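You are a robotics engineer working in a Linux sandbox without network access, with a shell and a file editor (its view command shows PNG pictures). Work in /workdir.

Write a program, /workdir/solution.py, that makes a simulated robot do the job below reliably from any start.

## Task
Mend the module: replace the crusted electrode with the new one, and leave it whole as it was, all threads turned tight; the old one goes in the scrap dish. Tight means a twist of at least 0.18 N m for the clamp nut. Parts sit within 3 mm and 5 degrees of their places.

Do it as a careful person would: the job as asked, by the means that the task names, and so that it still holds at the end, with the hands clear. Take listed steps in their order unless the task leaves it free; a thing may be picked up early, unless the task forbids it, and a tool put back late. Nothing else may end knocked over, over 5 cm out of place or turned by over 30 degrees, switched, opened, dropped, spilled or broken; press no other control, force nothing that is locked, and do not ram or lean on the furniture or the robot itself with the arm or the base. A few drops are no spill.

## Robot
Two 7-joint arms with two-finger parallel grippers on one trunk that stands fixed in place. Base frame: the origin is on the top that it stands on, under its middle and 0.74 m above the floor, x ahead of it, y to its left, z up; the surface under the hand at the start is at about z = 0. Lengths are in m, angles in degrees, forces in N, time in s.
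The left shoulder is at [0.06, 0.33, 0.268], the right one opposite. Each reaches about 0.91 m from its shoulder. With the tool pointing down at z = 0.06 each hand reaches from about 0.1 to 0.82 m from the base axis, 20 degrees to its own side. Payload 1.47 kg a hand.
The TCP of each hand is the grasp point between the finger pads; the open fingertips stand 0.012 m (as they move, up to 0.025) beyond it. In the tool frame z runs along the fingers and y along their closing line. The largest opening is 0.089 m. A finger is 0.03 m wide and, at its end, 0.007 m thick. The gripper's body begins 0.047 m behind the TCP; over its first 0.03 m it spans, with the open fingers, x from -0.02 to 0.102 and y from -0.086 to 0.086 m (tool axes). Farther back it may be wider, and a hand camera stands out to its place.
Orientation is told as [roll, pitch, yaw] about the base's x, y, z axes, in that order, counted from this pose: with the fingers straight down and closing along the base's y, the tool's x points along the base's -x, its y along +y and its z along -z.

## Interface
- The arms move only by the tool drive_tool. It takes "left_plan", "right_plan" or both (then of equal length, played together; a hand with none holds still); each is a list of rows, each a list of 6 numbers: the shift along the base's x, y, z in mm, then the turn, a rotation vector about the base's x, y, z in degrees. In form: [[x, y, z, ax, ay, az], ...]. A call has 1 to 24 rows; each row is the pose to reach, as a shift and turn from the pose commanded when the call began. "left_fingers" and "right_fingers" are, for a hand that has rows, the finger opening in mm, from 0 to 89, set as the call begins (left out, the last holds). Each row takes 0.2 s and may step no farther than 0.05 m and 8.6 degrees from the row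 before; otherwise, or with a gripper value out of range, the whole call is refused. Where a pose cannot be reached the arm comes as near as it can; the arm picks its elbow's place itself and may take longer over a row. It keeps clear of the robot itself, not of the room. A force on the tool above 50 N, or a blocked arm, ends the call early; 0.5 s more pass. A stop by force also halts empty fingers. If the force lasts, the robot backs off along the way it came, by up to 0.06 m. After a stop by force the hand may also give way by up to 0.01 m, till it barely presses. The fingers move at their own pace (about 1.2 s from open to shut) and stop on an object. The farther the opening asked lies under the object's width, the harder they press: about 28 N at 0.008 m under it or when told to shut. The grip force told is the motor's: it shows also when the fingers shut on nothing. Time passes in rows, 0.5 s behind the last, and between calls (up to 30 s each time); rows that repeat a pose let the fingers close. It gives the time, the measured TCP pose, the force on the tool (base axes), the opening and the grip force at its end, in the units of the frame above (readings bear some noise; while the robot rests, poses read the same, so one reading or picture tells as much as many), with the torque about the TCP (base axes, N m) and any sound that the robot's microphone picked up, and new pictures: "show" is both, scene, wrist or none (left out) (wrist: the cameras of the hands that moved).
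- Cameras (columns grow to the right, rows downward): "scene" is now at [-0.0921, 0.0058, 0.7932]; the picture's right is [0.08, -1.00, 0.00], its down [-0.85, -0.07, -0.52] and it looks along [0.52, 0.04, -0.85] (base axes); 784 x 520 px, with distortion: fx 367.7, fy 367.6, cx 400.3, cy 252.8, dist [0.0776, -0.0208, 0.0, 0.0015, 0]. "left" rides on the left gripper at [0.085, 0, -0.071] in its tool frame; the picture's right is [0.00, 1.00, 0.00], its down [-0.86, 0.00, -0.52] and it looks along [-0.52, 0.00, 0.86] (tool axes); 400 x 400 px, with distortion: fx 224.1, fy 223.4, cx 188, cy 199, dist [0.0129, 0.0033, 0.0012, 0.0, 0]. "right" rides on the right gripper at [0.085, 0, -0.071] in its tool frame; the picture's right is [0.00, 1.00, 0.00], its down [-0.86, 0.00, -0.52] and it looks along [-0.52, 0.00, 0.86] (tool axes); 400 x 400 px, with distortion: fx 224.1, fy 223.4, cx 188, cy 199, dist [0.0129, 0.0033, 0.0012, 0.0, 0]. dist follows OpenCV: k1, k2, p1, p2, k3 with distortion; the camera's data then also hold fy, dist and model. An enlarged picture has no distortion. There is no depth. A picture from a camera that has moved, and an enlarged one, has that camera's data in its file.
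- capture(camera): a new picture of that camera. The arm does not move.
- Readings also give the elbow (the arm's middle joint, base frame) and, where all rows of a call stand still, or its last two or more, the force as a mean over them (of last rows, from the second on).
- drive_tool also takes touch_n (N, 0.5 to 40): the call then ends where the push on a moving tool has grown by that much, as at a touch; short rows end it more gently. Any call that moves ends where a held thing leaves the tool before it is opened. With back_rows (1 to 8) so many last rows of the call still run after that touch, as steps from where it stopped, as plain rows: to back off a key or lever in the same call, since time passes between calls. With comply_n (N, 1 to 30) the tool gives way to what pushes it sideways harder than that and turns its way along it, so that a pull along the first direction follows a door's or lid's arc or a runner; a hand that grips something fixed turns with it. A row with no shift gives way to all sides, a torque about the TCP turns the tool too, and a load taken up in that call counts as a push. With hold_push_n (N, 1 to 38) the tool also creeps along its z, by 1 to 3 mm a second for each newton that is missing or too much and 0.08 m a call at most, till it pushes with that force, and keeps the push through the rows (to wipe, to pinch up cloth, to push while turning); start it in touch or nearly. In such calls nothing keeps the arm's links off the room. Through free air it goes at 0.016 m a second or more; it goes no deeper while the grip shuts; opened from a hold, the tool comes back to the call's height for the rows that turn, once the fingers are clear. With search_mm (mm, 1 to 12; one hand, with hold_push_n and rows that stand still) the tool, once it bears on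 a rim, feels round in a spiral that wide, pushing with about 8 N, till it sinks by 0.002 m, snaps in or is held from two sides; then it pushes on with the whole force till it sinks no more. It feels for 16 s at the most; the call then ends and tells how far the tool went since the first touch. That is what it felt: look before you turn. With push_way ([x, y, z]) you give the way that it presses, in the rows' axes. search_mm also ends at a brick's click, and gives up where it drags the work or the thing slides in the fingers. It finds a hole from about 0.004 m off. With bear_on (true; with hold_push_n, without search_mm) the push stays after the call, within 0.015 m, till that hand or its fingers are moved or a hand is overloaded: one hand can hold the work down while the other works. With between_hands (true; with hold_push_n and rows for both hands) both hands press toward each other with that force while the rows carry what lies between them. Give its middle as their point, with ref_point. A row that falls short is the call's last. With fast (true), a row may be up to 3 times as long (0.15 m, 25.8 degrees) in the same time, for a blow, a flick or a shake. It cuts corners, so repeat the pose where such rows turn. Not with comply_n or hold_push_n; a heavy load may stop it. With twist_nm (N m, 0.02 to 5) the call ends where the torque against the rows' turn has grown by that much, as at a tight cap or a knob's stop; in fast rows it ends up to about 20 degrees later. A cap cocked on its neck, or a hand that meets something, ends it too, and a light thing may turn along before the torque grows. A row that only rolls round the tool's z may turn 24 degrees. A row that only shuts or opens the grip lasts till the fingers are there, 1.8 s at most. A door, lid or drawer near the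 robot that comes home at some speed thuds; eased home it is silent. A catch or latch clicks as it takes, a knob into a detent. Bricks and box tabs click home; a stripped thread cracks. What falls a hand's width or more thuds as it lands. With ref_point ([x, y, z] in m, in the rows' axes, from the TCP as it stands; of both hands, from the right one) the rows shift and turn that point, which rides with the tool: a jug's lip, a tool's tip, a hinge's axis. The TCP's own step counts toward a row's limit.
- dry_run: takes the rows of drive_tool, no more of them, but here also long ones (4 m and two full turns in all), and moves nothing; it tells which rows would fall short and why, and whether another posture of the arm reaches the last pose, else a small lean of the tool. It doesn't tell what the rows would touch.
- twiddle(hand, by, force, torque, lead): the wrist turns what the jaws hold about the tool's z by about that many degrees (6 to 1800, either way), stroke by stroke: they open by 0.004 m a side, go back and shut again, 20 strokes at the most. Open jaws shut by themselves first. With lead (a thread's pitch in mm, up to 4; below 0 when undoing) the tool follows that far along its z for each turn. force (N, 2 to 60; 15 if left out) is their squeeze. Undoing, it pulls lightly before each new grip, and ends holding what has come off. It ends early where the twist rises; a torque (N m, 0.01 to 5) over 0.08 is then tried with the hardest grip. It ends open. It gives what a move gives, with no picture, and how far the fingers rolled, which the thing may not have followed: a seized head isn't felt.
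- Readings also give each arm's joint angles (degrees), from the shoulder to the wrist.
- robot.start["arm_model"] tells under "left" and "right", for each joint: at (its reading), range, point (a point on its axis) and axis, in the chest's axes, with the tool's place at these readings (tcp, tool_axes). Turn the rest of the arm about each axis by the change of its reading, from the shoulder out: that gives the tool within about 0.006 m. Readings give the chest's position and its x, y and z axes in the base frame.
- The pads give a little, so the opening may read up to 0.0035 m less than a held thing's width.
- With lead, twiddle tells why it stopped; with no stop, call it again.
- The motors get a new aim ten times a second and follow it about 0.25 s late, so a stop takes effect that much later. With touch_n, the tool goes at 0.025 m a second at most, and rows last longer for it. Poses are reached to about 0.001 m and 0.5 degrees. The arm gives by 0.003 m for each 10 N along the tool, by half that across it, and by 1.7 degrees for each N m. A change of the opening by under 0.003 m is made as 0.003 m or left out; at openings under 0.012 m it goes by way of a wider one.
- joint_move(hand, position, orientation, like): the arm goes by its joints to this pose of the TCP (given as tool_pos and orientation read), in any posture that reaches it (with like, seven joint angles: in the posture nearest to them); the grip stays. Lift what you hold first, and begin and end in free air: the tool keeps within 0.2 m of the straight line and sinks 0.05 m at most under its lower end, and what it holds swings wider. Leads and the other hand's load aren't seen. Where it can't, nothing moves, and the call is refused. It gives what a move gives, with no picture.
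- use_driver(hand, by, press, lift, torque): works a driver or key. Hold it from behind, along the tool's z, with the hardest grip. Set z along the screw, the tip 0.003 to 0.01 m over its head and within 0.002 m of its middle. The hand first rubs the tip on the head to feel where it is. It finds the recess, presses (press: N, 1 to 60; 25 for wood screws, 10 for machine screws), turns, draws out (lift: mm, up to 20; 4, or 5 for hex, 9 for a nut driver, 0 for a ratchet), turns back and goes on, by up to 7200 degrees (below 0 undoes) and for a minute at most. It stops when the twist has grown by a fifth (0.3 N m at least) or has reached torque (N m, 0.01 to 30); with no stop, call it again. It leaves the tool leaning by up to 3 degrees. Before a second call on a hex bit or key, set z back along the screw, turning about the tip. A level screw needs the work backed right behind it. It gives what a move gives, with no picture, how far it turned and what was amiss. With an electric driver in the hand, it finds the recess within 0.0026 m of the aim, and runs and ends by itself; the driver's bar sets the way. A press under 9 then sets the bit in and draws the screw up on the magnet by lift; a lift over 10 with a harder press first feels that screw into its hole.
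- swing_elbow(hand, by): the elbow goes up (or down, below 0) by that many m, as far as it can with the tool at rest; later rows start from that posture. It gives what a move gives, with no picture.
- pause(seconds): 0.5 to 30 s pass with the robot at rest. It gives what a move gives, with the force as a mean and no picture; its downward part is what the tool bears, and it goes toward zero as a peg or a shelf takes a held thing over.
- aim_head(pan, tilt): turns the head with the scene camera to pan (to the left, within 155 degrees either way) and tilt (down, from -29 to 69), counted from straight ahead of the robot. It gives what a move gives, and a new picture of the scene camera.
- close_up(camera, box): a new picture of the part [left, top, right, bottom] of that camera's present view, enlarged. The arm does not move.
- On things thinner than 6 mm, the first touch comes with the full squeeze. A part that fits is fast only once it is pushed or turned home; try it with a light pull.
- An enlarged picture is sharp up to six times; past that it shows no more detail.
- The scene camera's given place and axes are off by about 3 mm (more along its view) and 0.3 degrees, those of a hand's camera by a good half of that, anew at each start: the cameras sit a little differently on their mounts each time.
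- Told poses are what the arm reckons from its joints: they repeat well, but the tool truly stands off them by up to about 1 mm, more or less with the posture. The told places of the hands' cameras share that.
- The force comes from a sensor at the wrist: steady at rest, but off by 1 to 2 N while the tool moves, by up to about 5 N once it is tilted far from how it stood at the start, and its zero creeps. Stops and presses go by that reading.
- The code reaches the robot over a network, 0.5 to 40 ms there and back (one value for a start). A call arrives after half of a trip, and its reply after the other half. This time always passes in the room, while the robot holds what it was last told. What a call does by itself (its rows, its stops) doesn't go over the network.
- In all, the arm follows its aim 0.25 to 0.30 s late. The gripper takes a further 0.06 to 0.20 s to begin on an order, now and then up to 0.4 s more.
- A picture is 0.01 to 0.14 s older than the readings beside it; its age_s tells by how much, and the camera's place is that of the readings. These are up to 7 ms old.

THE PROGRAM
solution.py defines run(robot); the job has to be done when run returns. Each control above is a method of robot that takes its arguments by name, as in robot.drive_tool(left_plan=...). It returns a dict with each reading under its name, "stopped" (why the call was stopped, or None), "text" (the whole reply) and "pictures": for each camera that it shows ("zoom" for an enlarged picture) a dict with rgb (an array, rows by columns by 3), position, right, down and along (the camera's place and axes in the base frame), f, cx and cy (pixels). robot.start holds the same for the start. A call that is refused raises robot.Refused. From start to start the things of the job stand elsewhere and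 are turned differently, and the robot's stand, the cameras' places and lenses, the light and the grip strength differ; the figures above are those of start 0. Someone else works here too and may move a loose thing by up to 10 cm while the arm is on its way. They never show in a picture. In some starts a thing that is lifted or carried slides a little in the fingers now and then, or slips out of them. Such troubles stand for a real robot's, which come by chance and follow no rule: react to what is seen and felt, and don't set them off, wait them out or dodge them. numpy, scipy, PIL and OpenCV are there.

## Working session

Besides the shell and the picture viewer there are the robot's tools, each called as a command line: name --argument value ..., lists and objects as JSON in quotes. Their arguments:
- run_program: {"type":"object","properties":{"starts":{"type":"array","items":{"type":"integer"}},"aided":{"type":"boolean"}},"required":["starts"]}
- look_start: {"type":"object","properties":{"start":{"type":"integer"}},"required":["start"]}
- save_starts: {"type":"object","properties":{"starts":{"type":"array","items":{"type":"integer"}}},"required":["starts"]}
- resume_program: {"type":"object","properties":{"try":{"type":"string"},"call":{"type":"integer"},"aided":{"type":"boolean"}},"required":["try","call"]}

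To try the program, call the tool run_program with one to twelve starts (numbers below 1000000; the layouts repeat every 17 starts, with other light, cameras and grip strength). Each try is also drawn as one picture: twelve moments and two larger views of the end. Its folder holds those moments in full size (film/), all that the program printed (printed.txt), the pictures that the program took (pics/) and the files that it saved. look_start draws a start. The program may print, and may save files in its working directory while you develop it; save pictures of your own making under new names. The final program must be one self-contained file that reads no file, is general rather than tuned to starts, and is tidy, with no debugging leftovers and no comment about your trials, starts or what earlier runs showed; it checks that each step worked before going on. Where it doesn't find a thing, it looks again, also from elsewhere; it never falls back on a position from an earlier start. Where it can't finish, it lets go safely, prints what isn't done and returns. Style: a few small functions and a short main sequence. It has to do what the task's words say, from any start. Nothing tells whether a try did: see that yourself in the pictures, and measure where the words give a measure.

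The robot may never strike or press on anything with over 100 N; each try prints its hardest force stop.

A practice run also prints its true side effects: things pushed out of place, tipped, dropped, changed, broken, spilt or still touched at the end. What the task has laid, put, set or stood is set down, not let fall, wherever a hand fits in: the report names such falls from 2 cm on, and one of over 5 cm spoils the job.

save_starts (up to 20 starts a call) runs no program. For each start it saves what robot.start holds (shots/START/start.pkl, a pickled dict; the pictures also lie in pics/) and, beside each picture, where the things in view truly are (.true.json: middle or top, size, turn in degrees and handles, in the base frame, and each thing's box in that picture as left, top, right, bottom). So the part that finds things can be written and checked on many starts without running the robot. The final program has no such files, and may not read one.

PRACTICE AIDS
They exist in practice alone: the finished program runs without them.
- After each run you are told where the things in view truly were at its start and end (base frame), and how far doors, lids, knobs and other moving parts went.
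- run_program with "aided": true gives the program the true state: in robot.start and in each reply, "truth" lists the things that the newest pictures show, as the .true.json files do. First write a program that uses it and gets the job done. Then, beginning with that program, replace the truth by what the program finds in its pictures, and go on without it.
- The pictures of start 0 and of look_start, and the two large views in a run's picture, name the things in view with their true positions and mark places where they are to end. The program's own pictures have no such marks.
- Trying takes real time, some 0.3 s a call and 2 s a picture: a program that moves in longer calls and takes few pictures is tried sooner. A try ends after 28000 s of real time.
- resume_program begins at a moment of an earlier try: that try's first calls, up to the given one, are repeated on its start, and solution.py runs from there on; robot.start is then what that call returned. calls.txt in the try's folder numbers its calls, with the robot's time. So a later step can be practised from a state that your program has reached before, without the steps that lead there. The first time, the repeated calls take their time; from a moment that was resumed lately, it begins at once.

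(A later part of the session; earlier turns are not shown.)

```bash
cd /workdir && wc -l src/* && cat src/a_base.py src/b_vision.py
```

```text
  190 src/a_base.py
  242 src/b_vision.py
  187 src/c_arm.py
  304 src/d_plan.py
  592 src/e_job.py
 1515 total
"""Mend the electrode module: open it, swap the crusted electrode for the new one, close it again.

Lengths are in metres and angles in degrees. A pose is a 4 x 4 matrix in the base frame; a part's
own frame has its origin under its middle and its x axis along its length.
"""
from contextlib import suppress
from dataclasses import dataclass
from itertools import product

import cv2
import numpy as np
from scipy import ndimage, optimize
from scipy.spatial.distance import cdist
from scipy.spatial.transform import Rotation


class Setback(Exception):
    """A step did not work."""


class Blocked(Setback):
    """An arm did not get where it was sent."""


# ---------------------------------------------------------------- geometry

DOWN = np.diag([-1.0, 1.0, -1.0, 1.0])  # the tool with its fingers straight down


def frame(position, rotation):
    pose = np.eye(4)
    pose[:3, :3], pose[:3, 3] = rotation, position
    return pose


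def at(x=0.0, y=0.0, z=0.0, yaw=0.0, pitch=0.0):
    return frame([x, y, z], Rotation.from_euler("ZY", [yaw, pitch], degrees=True).as_matrix())


def apply(pose, points):
    return np.asarray(points) @ pose[:3, :3].T + pose[:3, 3]


def yaw_of(pose):
    return np.degrees(np.arctan2(-pose[0, 1], pose[1, 1]))


def tilt_of(pose):
    """The angle between a pose's z axis and straight up."""
    return np.degrees(np.arccos(np.clip(pose[2, 2], -1, 1)))


def wrap(angle, period=360):
    return (angle + period / 2) % period - period / 2


def apart(one, other):
    """The level distance between two poses."""
    return np.linalg.norm(one[:2, 3] - other[:2, 3])


def difference(start, goal):
    """The shift (m) and the rotation vector (degrees) from one pose to another, in base axes."""
    turn = Rotation.from_matrix(goal[:3, :3] @ start[:3, :3].T).as_rotvec(degrees=True)
    return np.r_[goal[:3, 3] - start[:3, 3], turn]


def displaced(pose, change):
    """A pose shifted (m) and turned (a rotation vector in degrees) along the base axes."""
    return frame(pose[:3, 3] + change[:3], Rotation.from_rotvec(change[3:], degrees=True).as_matrix() @ pose[:3, :3])


def matches(one, other, distance, angle):
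    change = difference(one, other)
    return np.linalg.norm(change[:3]) < distance and np.linalg.norm(change[3:]) < angle


def box(length, width, bottom, top, x=0.0):
    return np.array([[x + a * length / 2, b * width / 2, z]
                     for a in (-1, 1) for b in (-1, 1) for z in (bottom, top)])


def disc(diameter, z, x=0.0):
    """A flat face that looks up; with its points reversed it looks down."""
    angle = np.linspace(0, 2 * np.pi, 24, endpoint=False)
    return np.c_[x + diameter / 2 * np.cos(angle), diameter / 2 * np.sin(angle), np.full(24, z)]


def balls(corners, radius=0.008):
    """Balls (rows of x, y, z, radius) that fill the box around some corners."""
    low, high = corners.min(0), corners.max(0)
    inset = np.minimum(radius * 0.7, (high - low) / 2)
    ticks = [np.linspace(a, b, int((b - a) / (2.4 * radius) + 1.9)) for a, b in zip(low + inset, high - inset)]
    points = np.stack(np.meshgrid(*ticks), -1).reshape(-1, 3)
    return np.c_[points, np.full(len(points), radius)]


def moved(pose, shape):
    return np.c_[apply(pose, shape[:, :3]), shape[:, 3]]


def bottom_of(shape):
    return (shape[:, 2] - shape[:, 3]).min()


# ---------------------------------------------------------------- parts

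# A cue weighs red, green and blue so that a part stands out from what is around it.
DARK, YELLOW, RED = (-1 / 3, -1 / 3, -1 / 3), (0.25, 0.75, -1), (1, -1.5, 0.5)
GREEN, BLUE, BROWN, ANY_EDGE = (-1, 1, 0), (-1, 0, 1), (1, 0, -1), None

STUDS = (-0.088, 0.088)  # their places along the module
PITCH = 0.001  # of the studs' thread
NUT_DOWN, NUT_FREE = 0.111, 0.117  # a nut's height on the bar, and at the start of the thread
TIGHT = 0.29  # N m, well over the 0.18 asked for

# The ways in which a part can lie, from upright to upside down.
UPRIGHT, ON_SIDE, UPSIDE_DOWN = at(), at(yaw=-90) @ at(pitch=90) @ at(yaw=90), at(pitch=180)
ON_END = at(pitch=90)


@dataclass(eq=False)
class Part:
    name: str
    shape: np.ndarray  # balls that fill it
    marks: list  # what a camera sees of it: (corners of a convex solid or of a face, cue)
    knob: np.ndarray = None  # corners of the box that the fingers may take
    seat: np.ndarray = None  # its place in the module's frame
    ways: tuple = (UPRIGHT,)
    seated: bool = False
    round: bool = False
    pose: np.ndarray = None  # when it is not seated
    lost: bool = False  # then the pose is where it was last known to be

    @property
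    def corners(self):
        return np.concatenate([np.zeros((1, 3))] + [corners for corners, _ in self.marks])

    def resting(self, way):
        """Its pose when it lies in some way on the origin, with its first mark over that."""
        middle = apply(way, self.marks[0][0]).mean(0)
        return at(*-middle[:2], -apply(way, self.corners)[:, 2].min()) @ way

    def width(self, hold):
        """Its width between the fingers, given its pose in the tool's frame."""
        return np.ptp(self.knob, axis=0)[np.argmax(np.abs(hold[1, :3]))]


def make_module():
    solids = [box(0.24, 0.11, 0, 0.045), box(0.2, 0.04, 0.045, 0.099), *(box(0, 0, 0.1, 0.122, x) for x in STUDS)]
    return Part("module", np.concatenate([balls(solid) for solid in solids]), [(box(0.214, 0.0498, 0.045, 0.051), DARK)])


def make_cover():
    hood, handle = box(0.22, 0.056, 0, 0.092), box(0.0475, 0.0138, 0.092, 0.11)
    return Part("cover", np.r_[balls(hood), balls(handle)], [(handle, DARK), (hood, ANY_EDGE)],
                box(0.0475, 0.014, 0.094, 0.11), at(z=0.0455), (UPRIGHT, ON_SIDE), seated=True)


def make_nut(x):
    ring = np.r_[disc(0.0276, 0.004), disc(0.0276, 0.016)]
    marks = [(disc(0.0182, 0.016), YELLOW), (disc(0.0182, 0)[::-1], YELLOW), (ring, DARK)]
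    return Part("nut", balls(disc(0.028, 0.008)), marks, box(0.0276, 0.0276, 0.0015, 0.016),
                at(x, z=NUT_DOWN), (UPRIGHT, ON_SIDE, UPSIDE_DOWN), seated=True, round=True)


def make_bar():
    body = box(0.2, 0.02, 0, 0.012)
    return Part("bar", balls(body), [(body, ANY_EDGE)] + [(disc(0.0072, 0.012, x), DARK) for x in STUDS],
                box(0.2, 0.02, 0.001, 0.012), at(z=0.099), seated=True)


def make_electrode(name, x, cap, body=ANY_EDGE, seated=True):
    marks = [(box(0.0221, 0.026, 0.04, 0.046), cap), (box(0.0221, 0.026, 0, 0.046), body)]
    return Part(name, balls(marks[1][0]), marks, box(0.022, 0.026, 0.023, 0.046), at(x, z=0.053),
                (UPRIGHT, ON_SIDE, ON_END, UPSIDE_DOWN), seated)


def make_dish():
    shape, rounded = balls(box(0.11, 0.09, 0, 0.025)), box(0.094, 0.074, 0, 0.0215)[:, None] + disc(0.016, 0)[::2]
    return Part("dish", shape[(np.abs(shape[:, :2]) > [0.045, 0.035]).any(1)], [(rounded.reshape(-1, 3), YELLOW)])


LEAFLET_FOOT = np.array([[-0.21, -0.096, 0], [0.21, -0.096, 0], [0.21, 0.096, 0], [-0.21, 0.096, 0]])
LEAFLET_SHEET = np.array([[-0.21, -0.096, 0], [0.21, -0.096, 0], [0.21, 0.05, 0.265], [-0.21, 0.05, 0.265]])


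def make_leaflet():
    layers = np.linspace(LEAFLET_FOOT, LEAFLET_SHEET[[3, 2, 2, 3]], 10)
    return Part("leaflet", np.concatenate([balls(corners, 0.015) for corners in layers]), [])
# ---------------------------------------------------------------- vision

# How far a fit may shift (m) and turn (radians) a thing along the base axes, or a camera on its mount.
ON_BENCH = np.array([0.01, 0.01, 0, 0, 0, 0.2])
TUMBLED = np.array([0.01, 0.01, 0.005, 0.1, 0.1, 0.2])
SLIDING = np.array([0.0003, 0.0003, 0.01, 0, 0, 0.005])
MOUNT = np.array([0.002, 0.002, 0.002, 0.004, 0.004, 0.004])
WIDE = (8, 6, 5, 4, 3, 2, 1, 0.6, 0.6)


class View:
    """A picture, with its colours relative to the bench, and the camera that took it."""

    def __init__(self, picture, correction=np.eye(4), tool=None, hidden=()):
        """tool: the pose of the hand that the camera rides on; hidden: outlines of what that covers."""
        axes = np.array([picture["right"], picture["down"], picture["along"]]).T
        self.camera = frame(picture["position"], Rotation.from_matrix(axes).as_matrix()) @ correction
        self.focal = np.array([picture["f"], picture.get("fy", picture["f"])])
        self.centre = np.array([picture["cx"], picture["cy"]])
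        self.distortion = picture.get("dist", np.zeros(5))
        rgb = picture["rgb"].astype(np.float32)
        grey = rgb.mean(2)
        low, high = np.percentile(grey, [45, 90])
        self.rgb, self.tool = rgb / np.median(rgb[(grey >= low) & (grey <= high)], axis=0), tool
        for polygon in hidden:
            cv2.fillPoly(self.rgb, [self.project(apply(tool, polygon)).round().astype(np.int32)], (np.nan,) * 3)

    def local(self, points):
        return (points - self.camera[:3, 3]) @ self.camera[:3, :3]

    def pixels(self, local):
        k1, k2, p1, p2, k3 = self.distortion
        ray, skew = local[..., :2] / np.maximum(local[..., 2:], 1e-3), np.array([p2, p1])
        r2 = np.minimum((ray * ray).sum(-1, keepdims=True), 2.5)
        ray = ray * (1 + r2 * (k1 + r2 * (k2 + r2 * k3)) + 2 * (ray @ skew)[..., None]) + r2 * skew
        return ray * self.focal + self.centre

    def project(self, points):
        return self.pixels(self.local(points))

    def sample(self, pixels, image=None):
        """The picture's (or a like image's) values at some pixels; NaN where nothing is seen."""
        pixels = pixels.astype(np.float32)
        return cv2.remap(self.rgb if image is None else image, pixels[..., 0], pixels[..., 1],
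                         cv2.INTER_LINEAR, borderValue=(np.nan,) * 3)


def faces_away(view, corners):
    local = view.local(corners)
    normal = np.cross(local[1] - local[0], local[2] - local[1])
    return np.ptp(local @ normal) < 1e-12 and local[0] @ normal > 0


def outline(view, corners, count=48):
    """Points along a convex solid's silhouette, and the outward normals at their pixels."""
    order = cv2.convexHull(view.project(corners).astype(np.float32), returnPoints=False)[:, 0]
    starts, sides = corners[order], corners[np.roll(order, -1)] - corners[order]
    lengths = np.linalg.norm(sides, axis=1) + 1e-9
    run = (np.arange(count) + 0.5) / count * lengths.sum()
    side = np.searchsorted(np.cumsum(lengths), run)
    along = (sides / lengths[:, None])[side]
    points = starts[side] + along * (run - (np.cumsum(lengths) - lengths)[side])[:, None]
    tangent = view.project(points + 1e-3 * along) - view.project(points)
    return points, tangent[:, ::-1] * [1, -1] / (np.linalg.norm(tangent, axis=1)[:, None] + 1e-9)


def edges(view, pixels, normals, span, cue):
    """How far along each normal the cue's edge lies (pixels), how clear it is (0 to 1), and if it is in view."""
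    ticks = np.linspace(-1, 1, 33)
    offsets, half = ticks * span[:, None], np.maximum(span[:, None] / 6, 0.7)
    inner, outer = (view.sample(pixels[:, None] + (offsets + side)[..., None] * normals[:, None])
                    for side in (-half, half))
    step = np.abs(inner - outer).mean(-1) if cue is None else (inner - outer) @ cue
    in_view, step = np.isfinite(step[:, 16]), np.nan_to_num(step)
    best = np.argmax(step * (1 - 0.3 * ticks ** 2), axis=1)[:, None]
    peak = np.take_along_axis(step, best, 1)
    weight = np.maximum(step - 0.6 * peak, 0) * (np.abs(np.arange(33) - best) <= 8)
    clear = np.clip(peak[:, 0] / 0.06 - 0.3, 0, 1) * in_view
    return (weight * offsets).sum(1) / (weight.sum(1) + 1e-9), clear, in_view


def fit(views, marks, guess, freedom=ON_BENCH, mount=np.zeros(6), spans=WIDE[2:]):
    """Pull the marks' silhouettes onto the edges in the views, searching within narrowing spans (mm).

    Gives the pose, the share of the outlines that each view shows there, and the camera's correction.
    """
    stiffness, shift = np.maximum(np.r_[freedom, mount], 1e-7) ** -2, np.zeros(12)
    units = np.repeat([1, np.degrees(1)], 3)
    for span in spans:
        pose, tilt = displaced(guess, shift[:6] * units), np.linalg.inv(displaced(at(), shift[6:] * units))
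        normal, rhs, found, sought = np.diag(stiffness), -stiffness * shift, *np.zeros((2, len(views)))
        for (index, view), (corners, cue) in product(enumerate(views), marks):
            if faces_away(view, apply(pose, corners)):
                continue
            points, normals = outline(view, apply(pose, corners))
            local = apply(tilt, view.local(points))
            pixels, per_mm = view.pixels(local), view.focal[0] * 1e-3 / np.maximum(local[:, 2], 0.02)
            reach = np.maximum(span * per_mm, 1.5)
            error, clear, in_view = edges(view, pixels, normals, reach, cue)
            pull = 1e5 * ((view.pixels(local + 1e-5 * np.eye(3)[:, None]) - pixels) * normals).sum(2).T
            level = pull @ view.camera[:3, :3].T
            slope = np.c_[level, np.cross(points - pose[:3, 3], level), -pull, np.cross(pull, local)]
            weight = clear / (1 + (error / reach * (1.5 if span > 2 else 3)) ** 2)
            normal, rhs = normal + slope.T @ (slope * weight[:, None]), rhs + slope.T @ (weight * error)
            found[index] += (clear * (np.abs(error) < np.maximum(0.7, 0.5 * per_mm))).sum()
            sought[index] += (0.3 + 0.7 * in_view).sum()
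        shift = shift + np.linalg.solve(normal, rhs)
    return displaced(guess, shift[:6] * units), found / np.maximum(sought, 1), displaced(at(), shift[6:] * units)


def level_grid(centre, radius, cell, z=0.0):
    ticks = np.arange(-radius, radius, cell)
    return np.stack(np.meshgrid(centre[0] + ticks, centre[1] + ticks, [z], indexing="ij"), -1)[:, :, 0]


def features(image, cue, cell):
    """Layers for matching a mark in a top view: the cue's local contrast, or the directions of the edges."""
    if cue is not None:
        return [np.nan_to_num(image) - cv2.GaussianBlur(np.nan_to_num(image), (0, 0), 0.006 / cell, borderType=0)]
    dx, dy = np.nan_to_num(np.gradient(cv2.GaussianBlur(image, (5, 5), 1)))
    return [layer / (dx ** 2 + dy ** 2 + 0.012 ** 2) for layer in (dx ** 2 - dy ** 2, 2 * dx * dy)]


def guesses(view, marks, centre, radius, count=5):
    """The level poses near a point, at its height, at which the marks match best as seen from above."""
    marks = [(corners, cue) for corners, cue in marks if np.ptp(corners[:, :2], axis=0).min() > 0.003
             and (np.ptp(corners[:, 2]) > 0.003 or cv2.contourArea(np.float32(corners[:, :2]), True) > 0)]
    size = max(np.linalg.norm(corners[:, :2], axis=1).max() for corners, _ in marks)
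    cell = max(0.002, (radius + size) / 180)
    half, grid = int(size / cell) + 4, level_grid(centre, radius + size, cell, centre[2])
    layers = []
    for corners, cue in marks:
        rgb = view.sample(view.project(grid + [0, 0, corners[:, 2].mean() if cue else corners[:, 2].max()]))
        image = (rgb.mean(-1) if cue is None else np.minimum(rgb, 1) @ cue + 1 if cue == DARK else
                 np.clip(rgb @ cue / (rgb.mean(-1) + 0.15), 0, 1))
        layers.append(features(np.float32(image), cue, cell))
    best, best_yaw = np.zeros(grid.shape[:2]), np.zeros(grid.shape[:2])
    for yaw in np.arange(0, 360, np.degrees(2 * cell / size)):
        score = 0
        for (corners, cue), seen in zip(marks, layers):
            stencil = np.zeros((2 * half + 1,) * 2, np.float32)
            polygon = np.round((apply(at(yaw=yaw), corners)[:, 1::-1] / cell + half) * 16).astype(np.int32)
            ideal = features(cv2.fillConvexPoly(stencil, cv2.convexHull(polygon), 1, shift=4), cue, cell)
            kernels = [stencil] if cue else ideal
            match = sum(cv2.filter2D(layer, -1, kernel) for layer, kernel in zip(seen, kernels))
            score = score + np.sqrt(np.maximum(match / np.vdot(ideal, kernels), 0))
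        best, best_yaw = np.maximum(best, score), np.where(score > best, yaw, best_yaw)
    best[np.linalg.norm(grid - centre, axis=-1) > radius] = 0
    peaks = np.argwhere((best == ndimage.maximum_filter(best, int(0.03 / cell))) & (best > 0.2 * len(marks)))
    peaks = sorted(map(tuple, peaks), key=lambda peak: -best[peak])[:count]
    return [at(*grid[peak], best_yaw[peak]) for peak in peaks]


def find(view, marks, rest, centre, radius):
    """Where a part that rests in a given way may be near a point: (share of its outlines found, pose)."""
    spots = guesses(view, [(apply(rest, corners), cue) for corners, cue in marks], centre, radius)
    fits = [fit([view], marks, spot @ at(yaw=yaw) @ rest, spans=WIDE) for spot in spots for yaw in (0, 90, 180, 270)]
    return [(shares[0], pose) for pose, shares, _ in fits]


def find_leaflet(view, near):
    """The pose at which the leaflet's stand covers the beige area near a point best; None if none does."""
    rgb = cv2.blur(view.rgb, (3, 3))
    tint = (rgb @ YELLOW / (rgb.mean(2) + 0.1)).astype(np.float32)
    tint -= np.nanpercentile(view.sample(view.project(level_grid(near, 0.3, 0.01)), tint), 35)
    beige = np.clip((tint - 0.032) / 0.02, -1, 1)[::2, ::2]

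    def misfit(x):
        pose, area = at(x[0], x[1], yaw=x[2]), np.zeros(beige.shape, np.uint8)
        for face in (LEAFLET_FOOT, LEAFLET_SHEET):
            cv2.fillConvexPoly(area, np.round(view.project(apply(pose, face)) * 8).astype(np.int32), 1, shift=4)
        return -beige[area > 0].sum() if np.linalg.norm(x[:2] - near[:2]) < 0.55 else 0

    starts = sorted((np.array([*point[:2], yaw]) for point in level_grid(near, 0.48, 0.06).reshape(-1, 3)
                     for yaw in range(0, 360, 20)), key=misfit)
    fits = [optimize.minimize(misfit, x, method="Nelder-Mead",
                              options={"initial_simplex": x + np.eye(4, 3) * [0.04, 0.04, 12]})
            for x in starts[:20]]
    best = min(fits, key=lambda result: result.fun)
    return at(best.x[0], best.x[1], yaw=best.x[2]) if best.fun < -500 else None


class BenchMap:
    """From the scene picture: how much bare bench there is around a point, what is foreign to it, and its walls."""

    CELL, RADIUS, CENTRE = 0.005, 0.9, np.array([0.35, 0.0])

    def __init__(self, view, known, on_bench):
        """known: balls around the robot and the things; on_bench: places that are surely on the bench."""
        grid = level_grid(self.CENTRE, self.RADIUS, self.CELL)
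        pixels, shadow = view.project(grid), np.zeros(view.rgb.shape[:2], np.float32)
        for centre, radius, depth in zip(view.project(known[:, :3]), known[:, 3], view.local(known[:, :3])[:, 2]):
            if depth > 0.15:
                cv2.circle(shadow, centre.astype(int), int(1.3 * radius * view.focal[0] / depth) + 2, 1, -1)
        seen = view.sample(pixels, shadow) == 0
        rgb = np.nan_to_num(view.sample(pixels, cv2.GaussianBlur(view.rgb, (0, 0), 1.2)))
        grey = rgb.mean(2) + 0.05
        plain = seen & (ndimage.morphological_gradient(np.log(grey), 3) < 0.09) & (np.ptp(rgb, axis=2) < 0.12 * grey)
        close = np.any([np.linalg.norm(grid - pose[:3, 3], axis=2) < 0.18 for pose in on_bench], axis=0)
        level = np.median(grey[close & plain])
        regions, count = ndimage.label(ndimage.binary_opening(plain, iterations=6))
        light = np.r_[False, ndimage.median(grey, regions, np.arange(count) + 1) > 0.72 * level][regions]
        across_seams, _ = ndimage.label(ndimage.distance_transform_edt(~light) < 3.7)
        bench = light & np.isin(across_seams, across_seams[close & light])
        self.bench, self.rgb, self.seen = bench, rgb, seen  # DEV
        self.bare = ndimage.distance_transform_edt(bench) * self.CELL
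        top = np.r_[grid[bench], known[known[:, 2] < 0.05, :3]][:, :2].astype(np.float32)
        corners = cv2.approxPolyDP(cv2.convexHull(top), 0.012, True)[:, 0]
        outline = cv2.fillConvexPoly(np.zeros(bench.shape, np.uint8), np.transpose(self.cells(corners)[::-1]), 1)
        self.inland = ndimage.distance_transform_edt(outline) * self.CELL
        self.foreign = ndimage.binary_dilation(seen & (np.ptp(rgb, axis=2) > 0.4 * grey), iterations=3) | (outline == 0)
        self.walls = [[-1, 0, 0.26]]  # outward normal and distance; what lies behind the robot is not seen
        for start, end in zip(corners, np.roll(corners, -1, 0)):
            length = np.linalg.norm(end - start)
            outward = (end - start)[::-1] * [1, -1] / length
            beyond = self.cells(np.linspace(start, end, 40)[:, None] + np.linspace(0.04, 0.2, 8)[:, None] * outward)
            shades = rgb[beyond][seen[beyond]].max(1)
            if (length > 0.3 and len(shades) > 60 and np.percentile(shades, 35) > 0.72 * level
                    and ((known[:, :2] - start) @ outward + known[:, 3]).max() < 0.03):
                self.walls.append([*outward, outward @ start + 0.02])

    def to_wall(self, points):
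        walls = np.array(self.walls)
        return (walls[:, 2] - points[:, :2] @ walls[:, :2].T).min(1)

    def rule_out(self, place):
        self.bare = np.minimum(self.bare, self.distance_to(place[None, :3, 3]) - 0.03)

    def cells(self, points):
        cells = ((points[..., :2] - self.CENTRE + self.RADIUS) / self.CELL + 0.5).astype(int)
        return tuple(np.moveaxis(np.clip(cells, 0, len(self.bare) - 1), -1, 0))

    def read(self, layer, points):
        return layer[self.cells(points)]

    def distance_to(self, shapes):
        """A layer with the level distance to some small balls."""
        empty = np.ones(self.bare.shape, bool)
        empty[self.cells(shapes)] = False
        return ndimage.distance_transform_edt(empty) * self.CELL - 0.008
```

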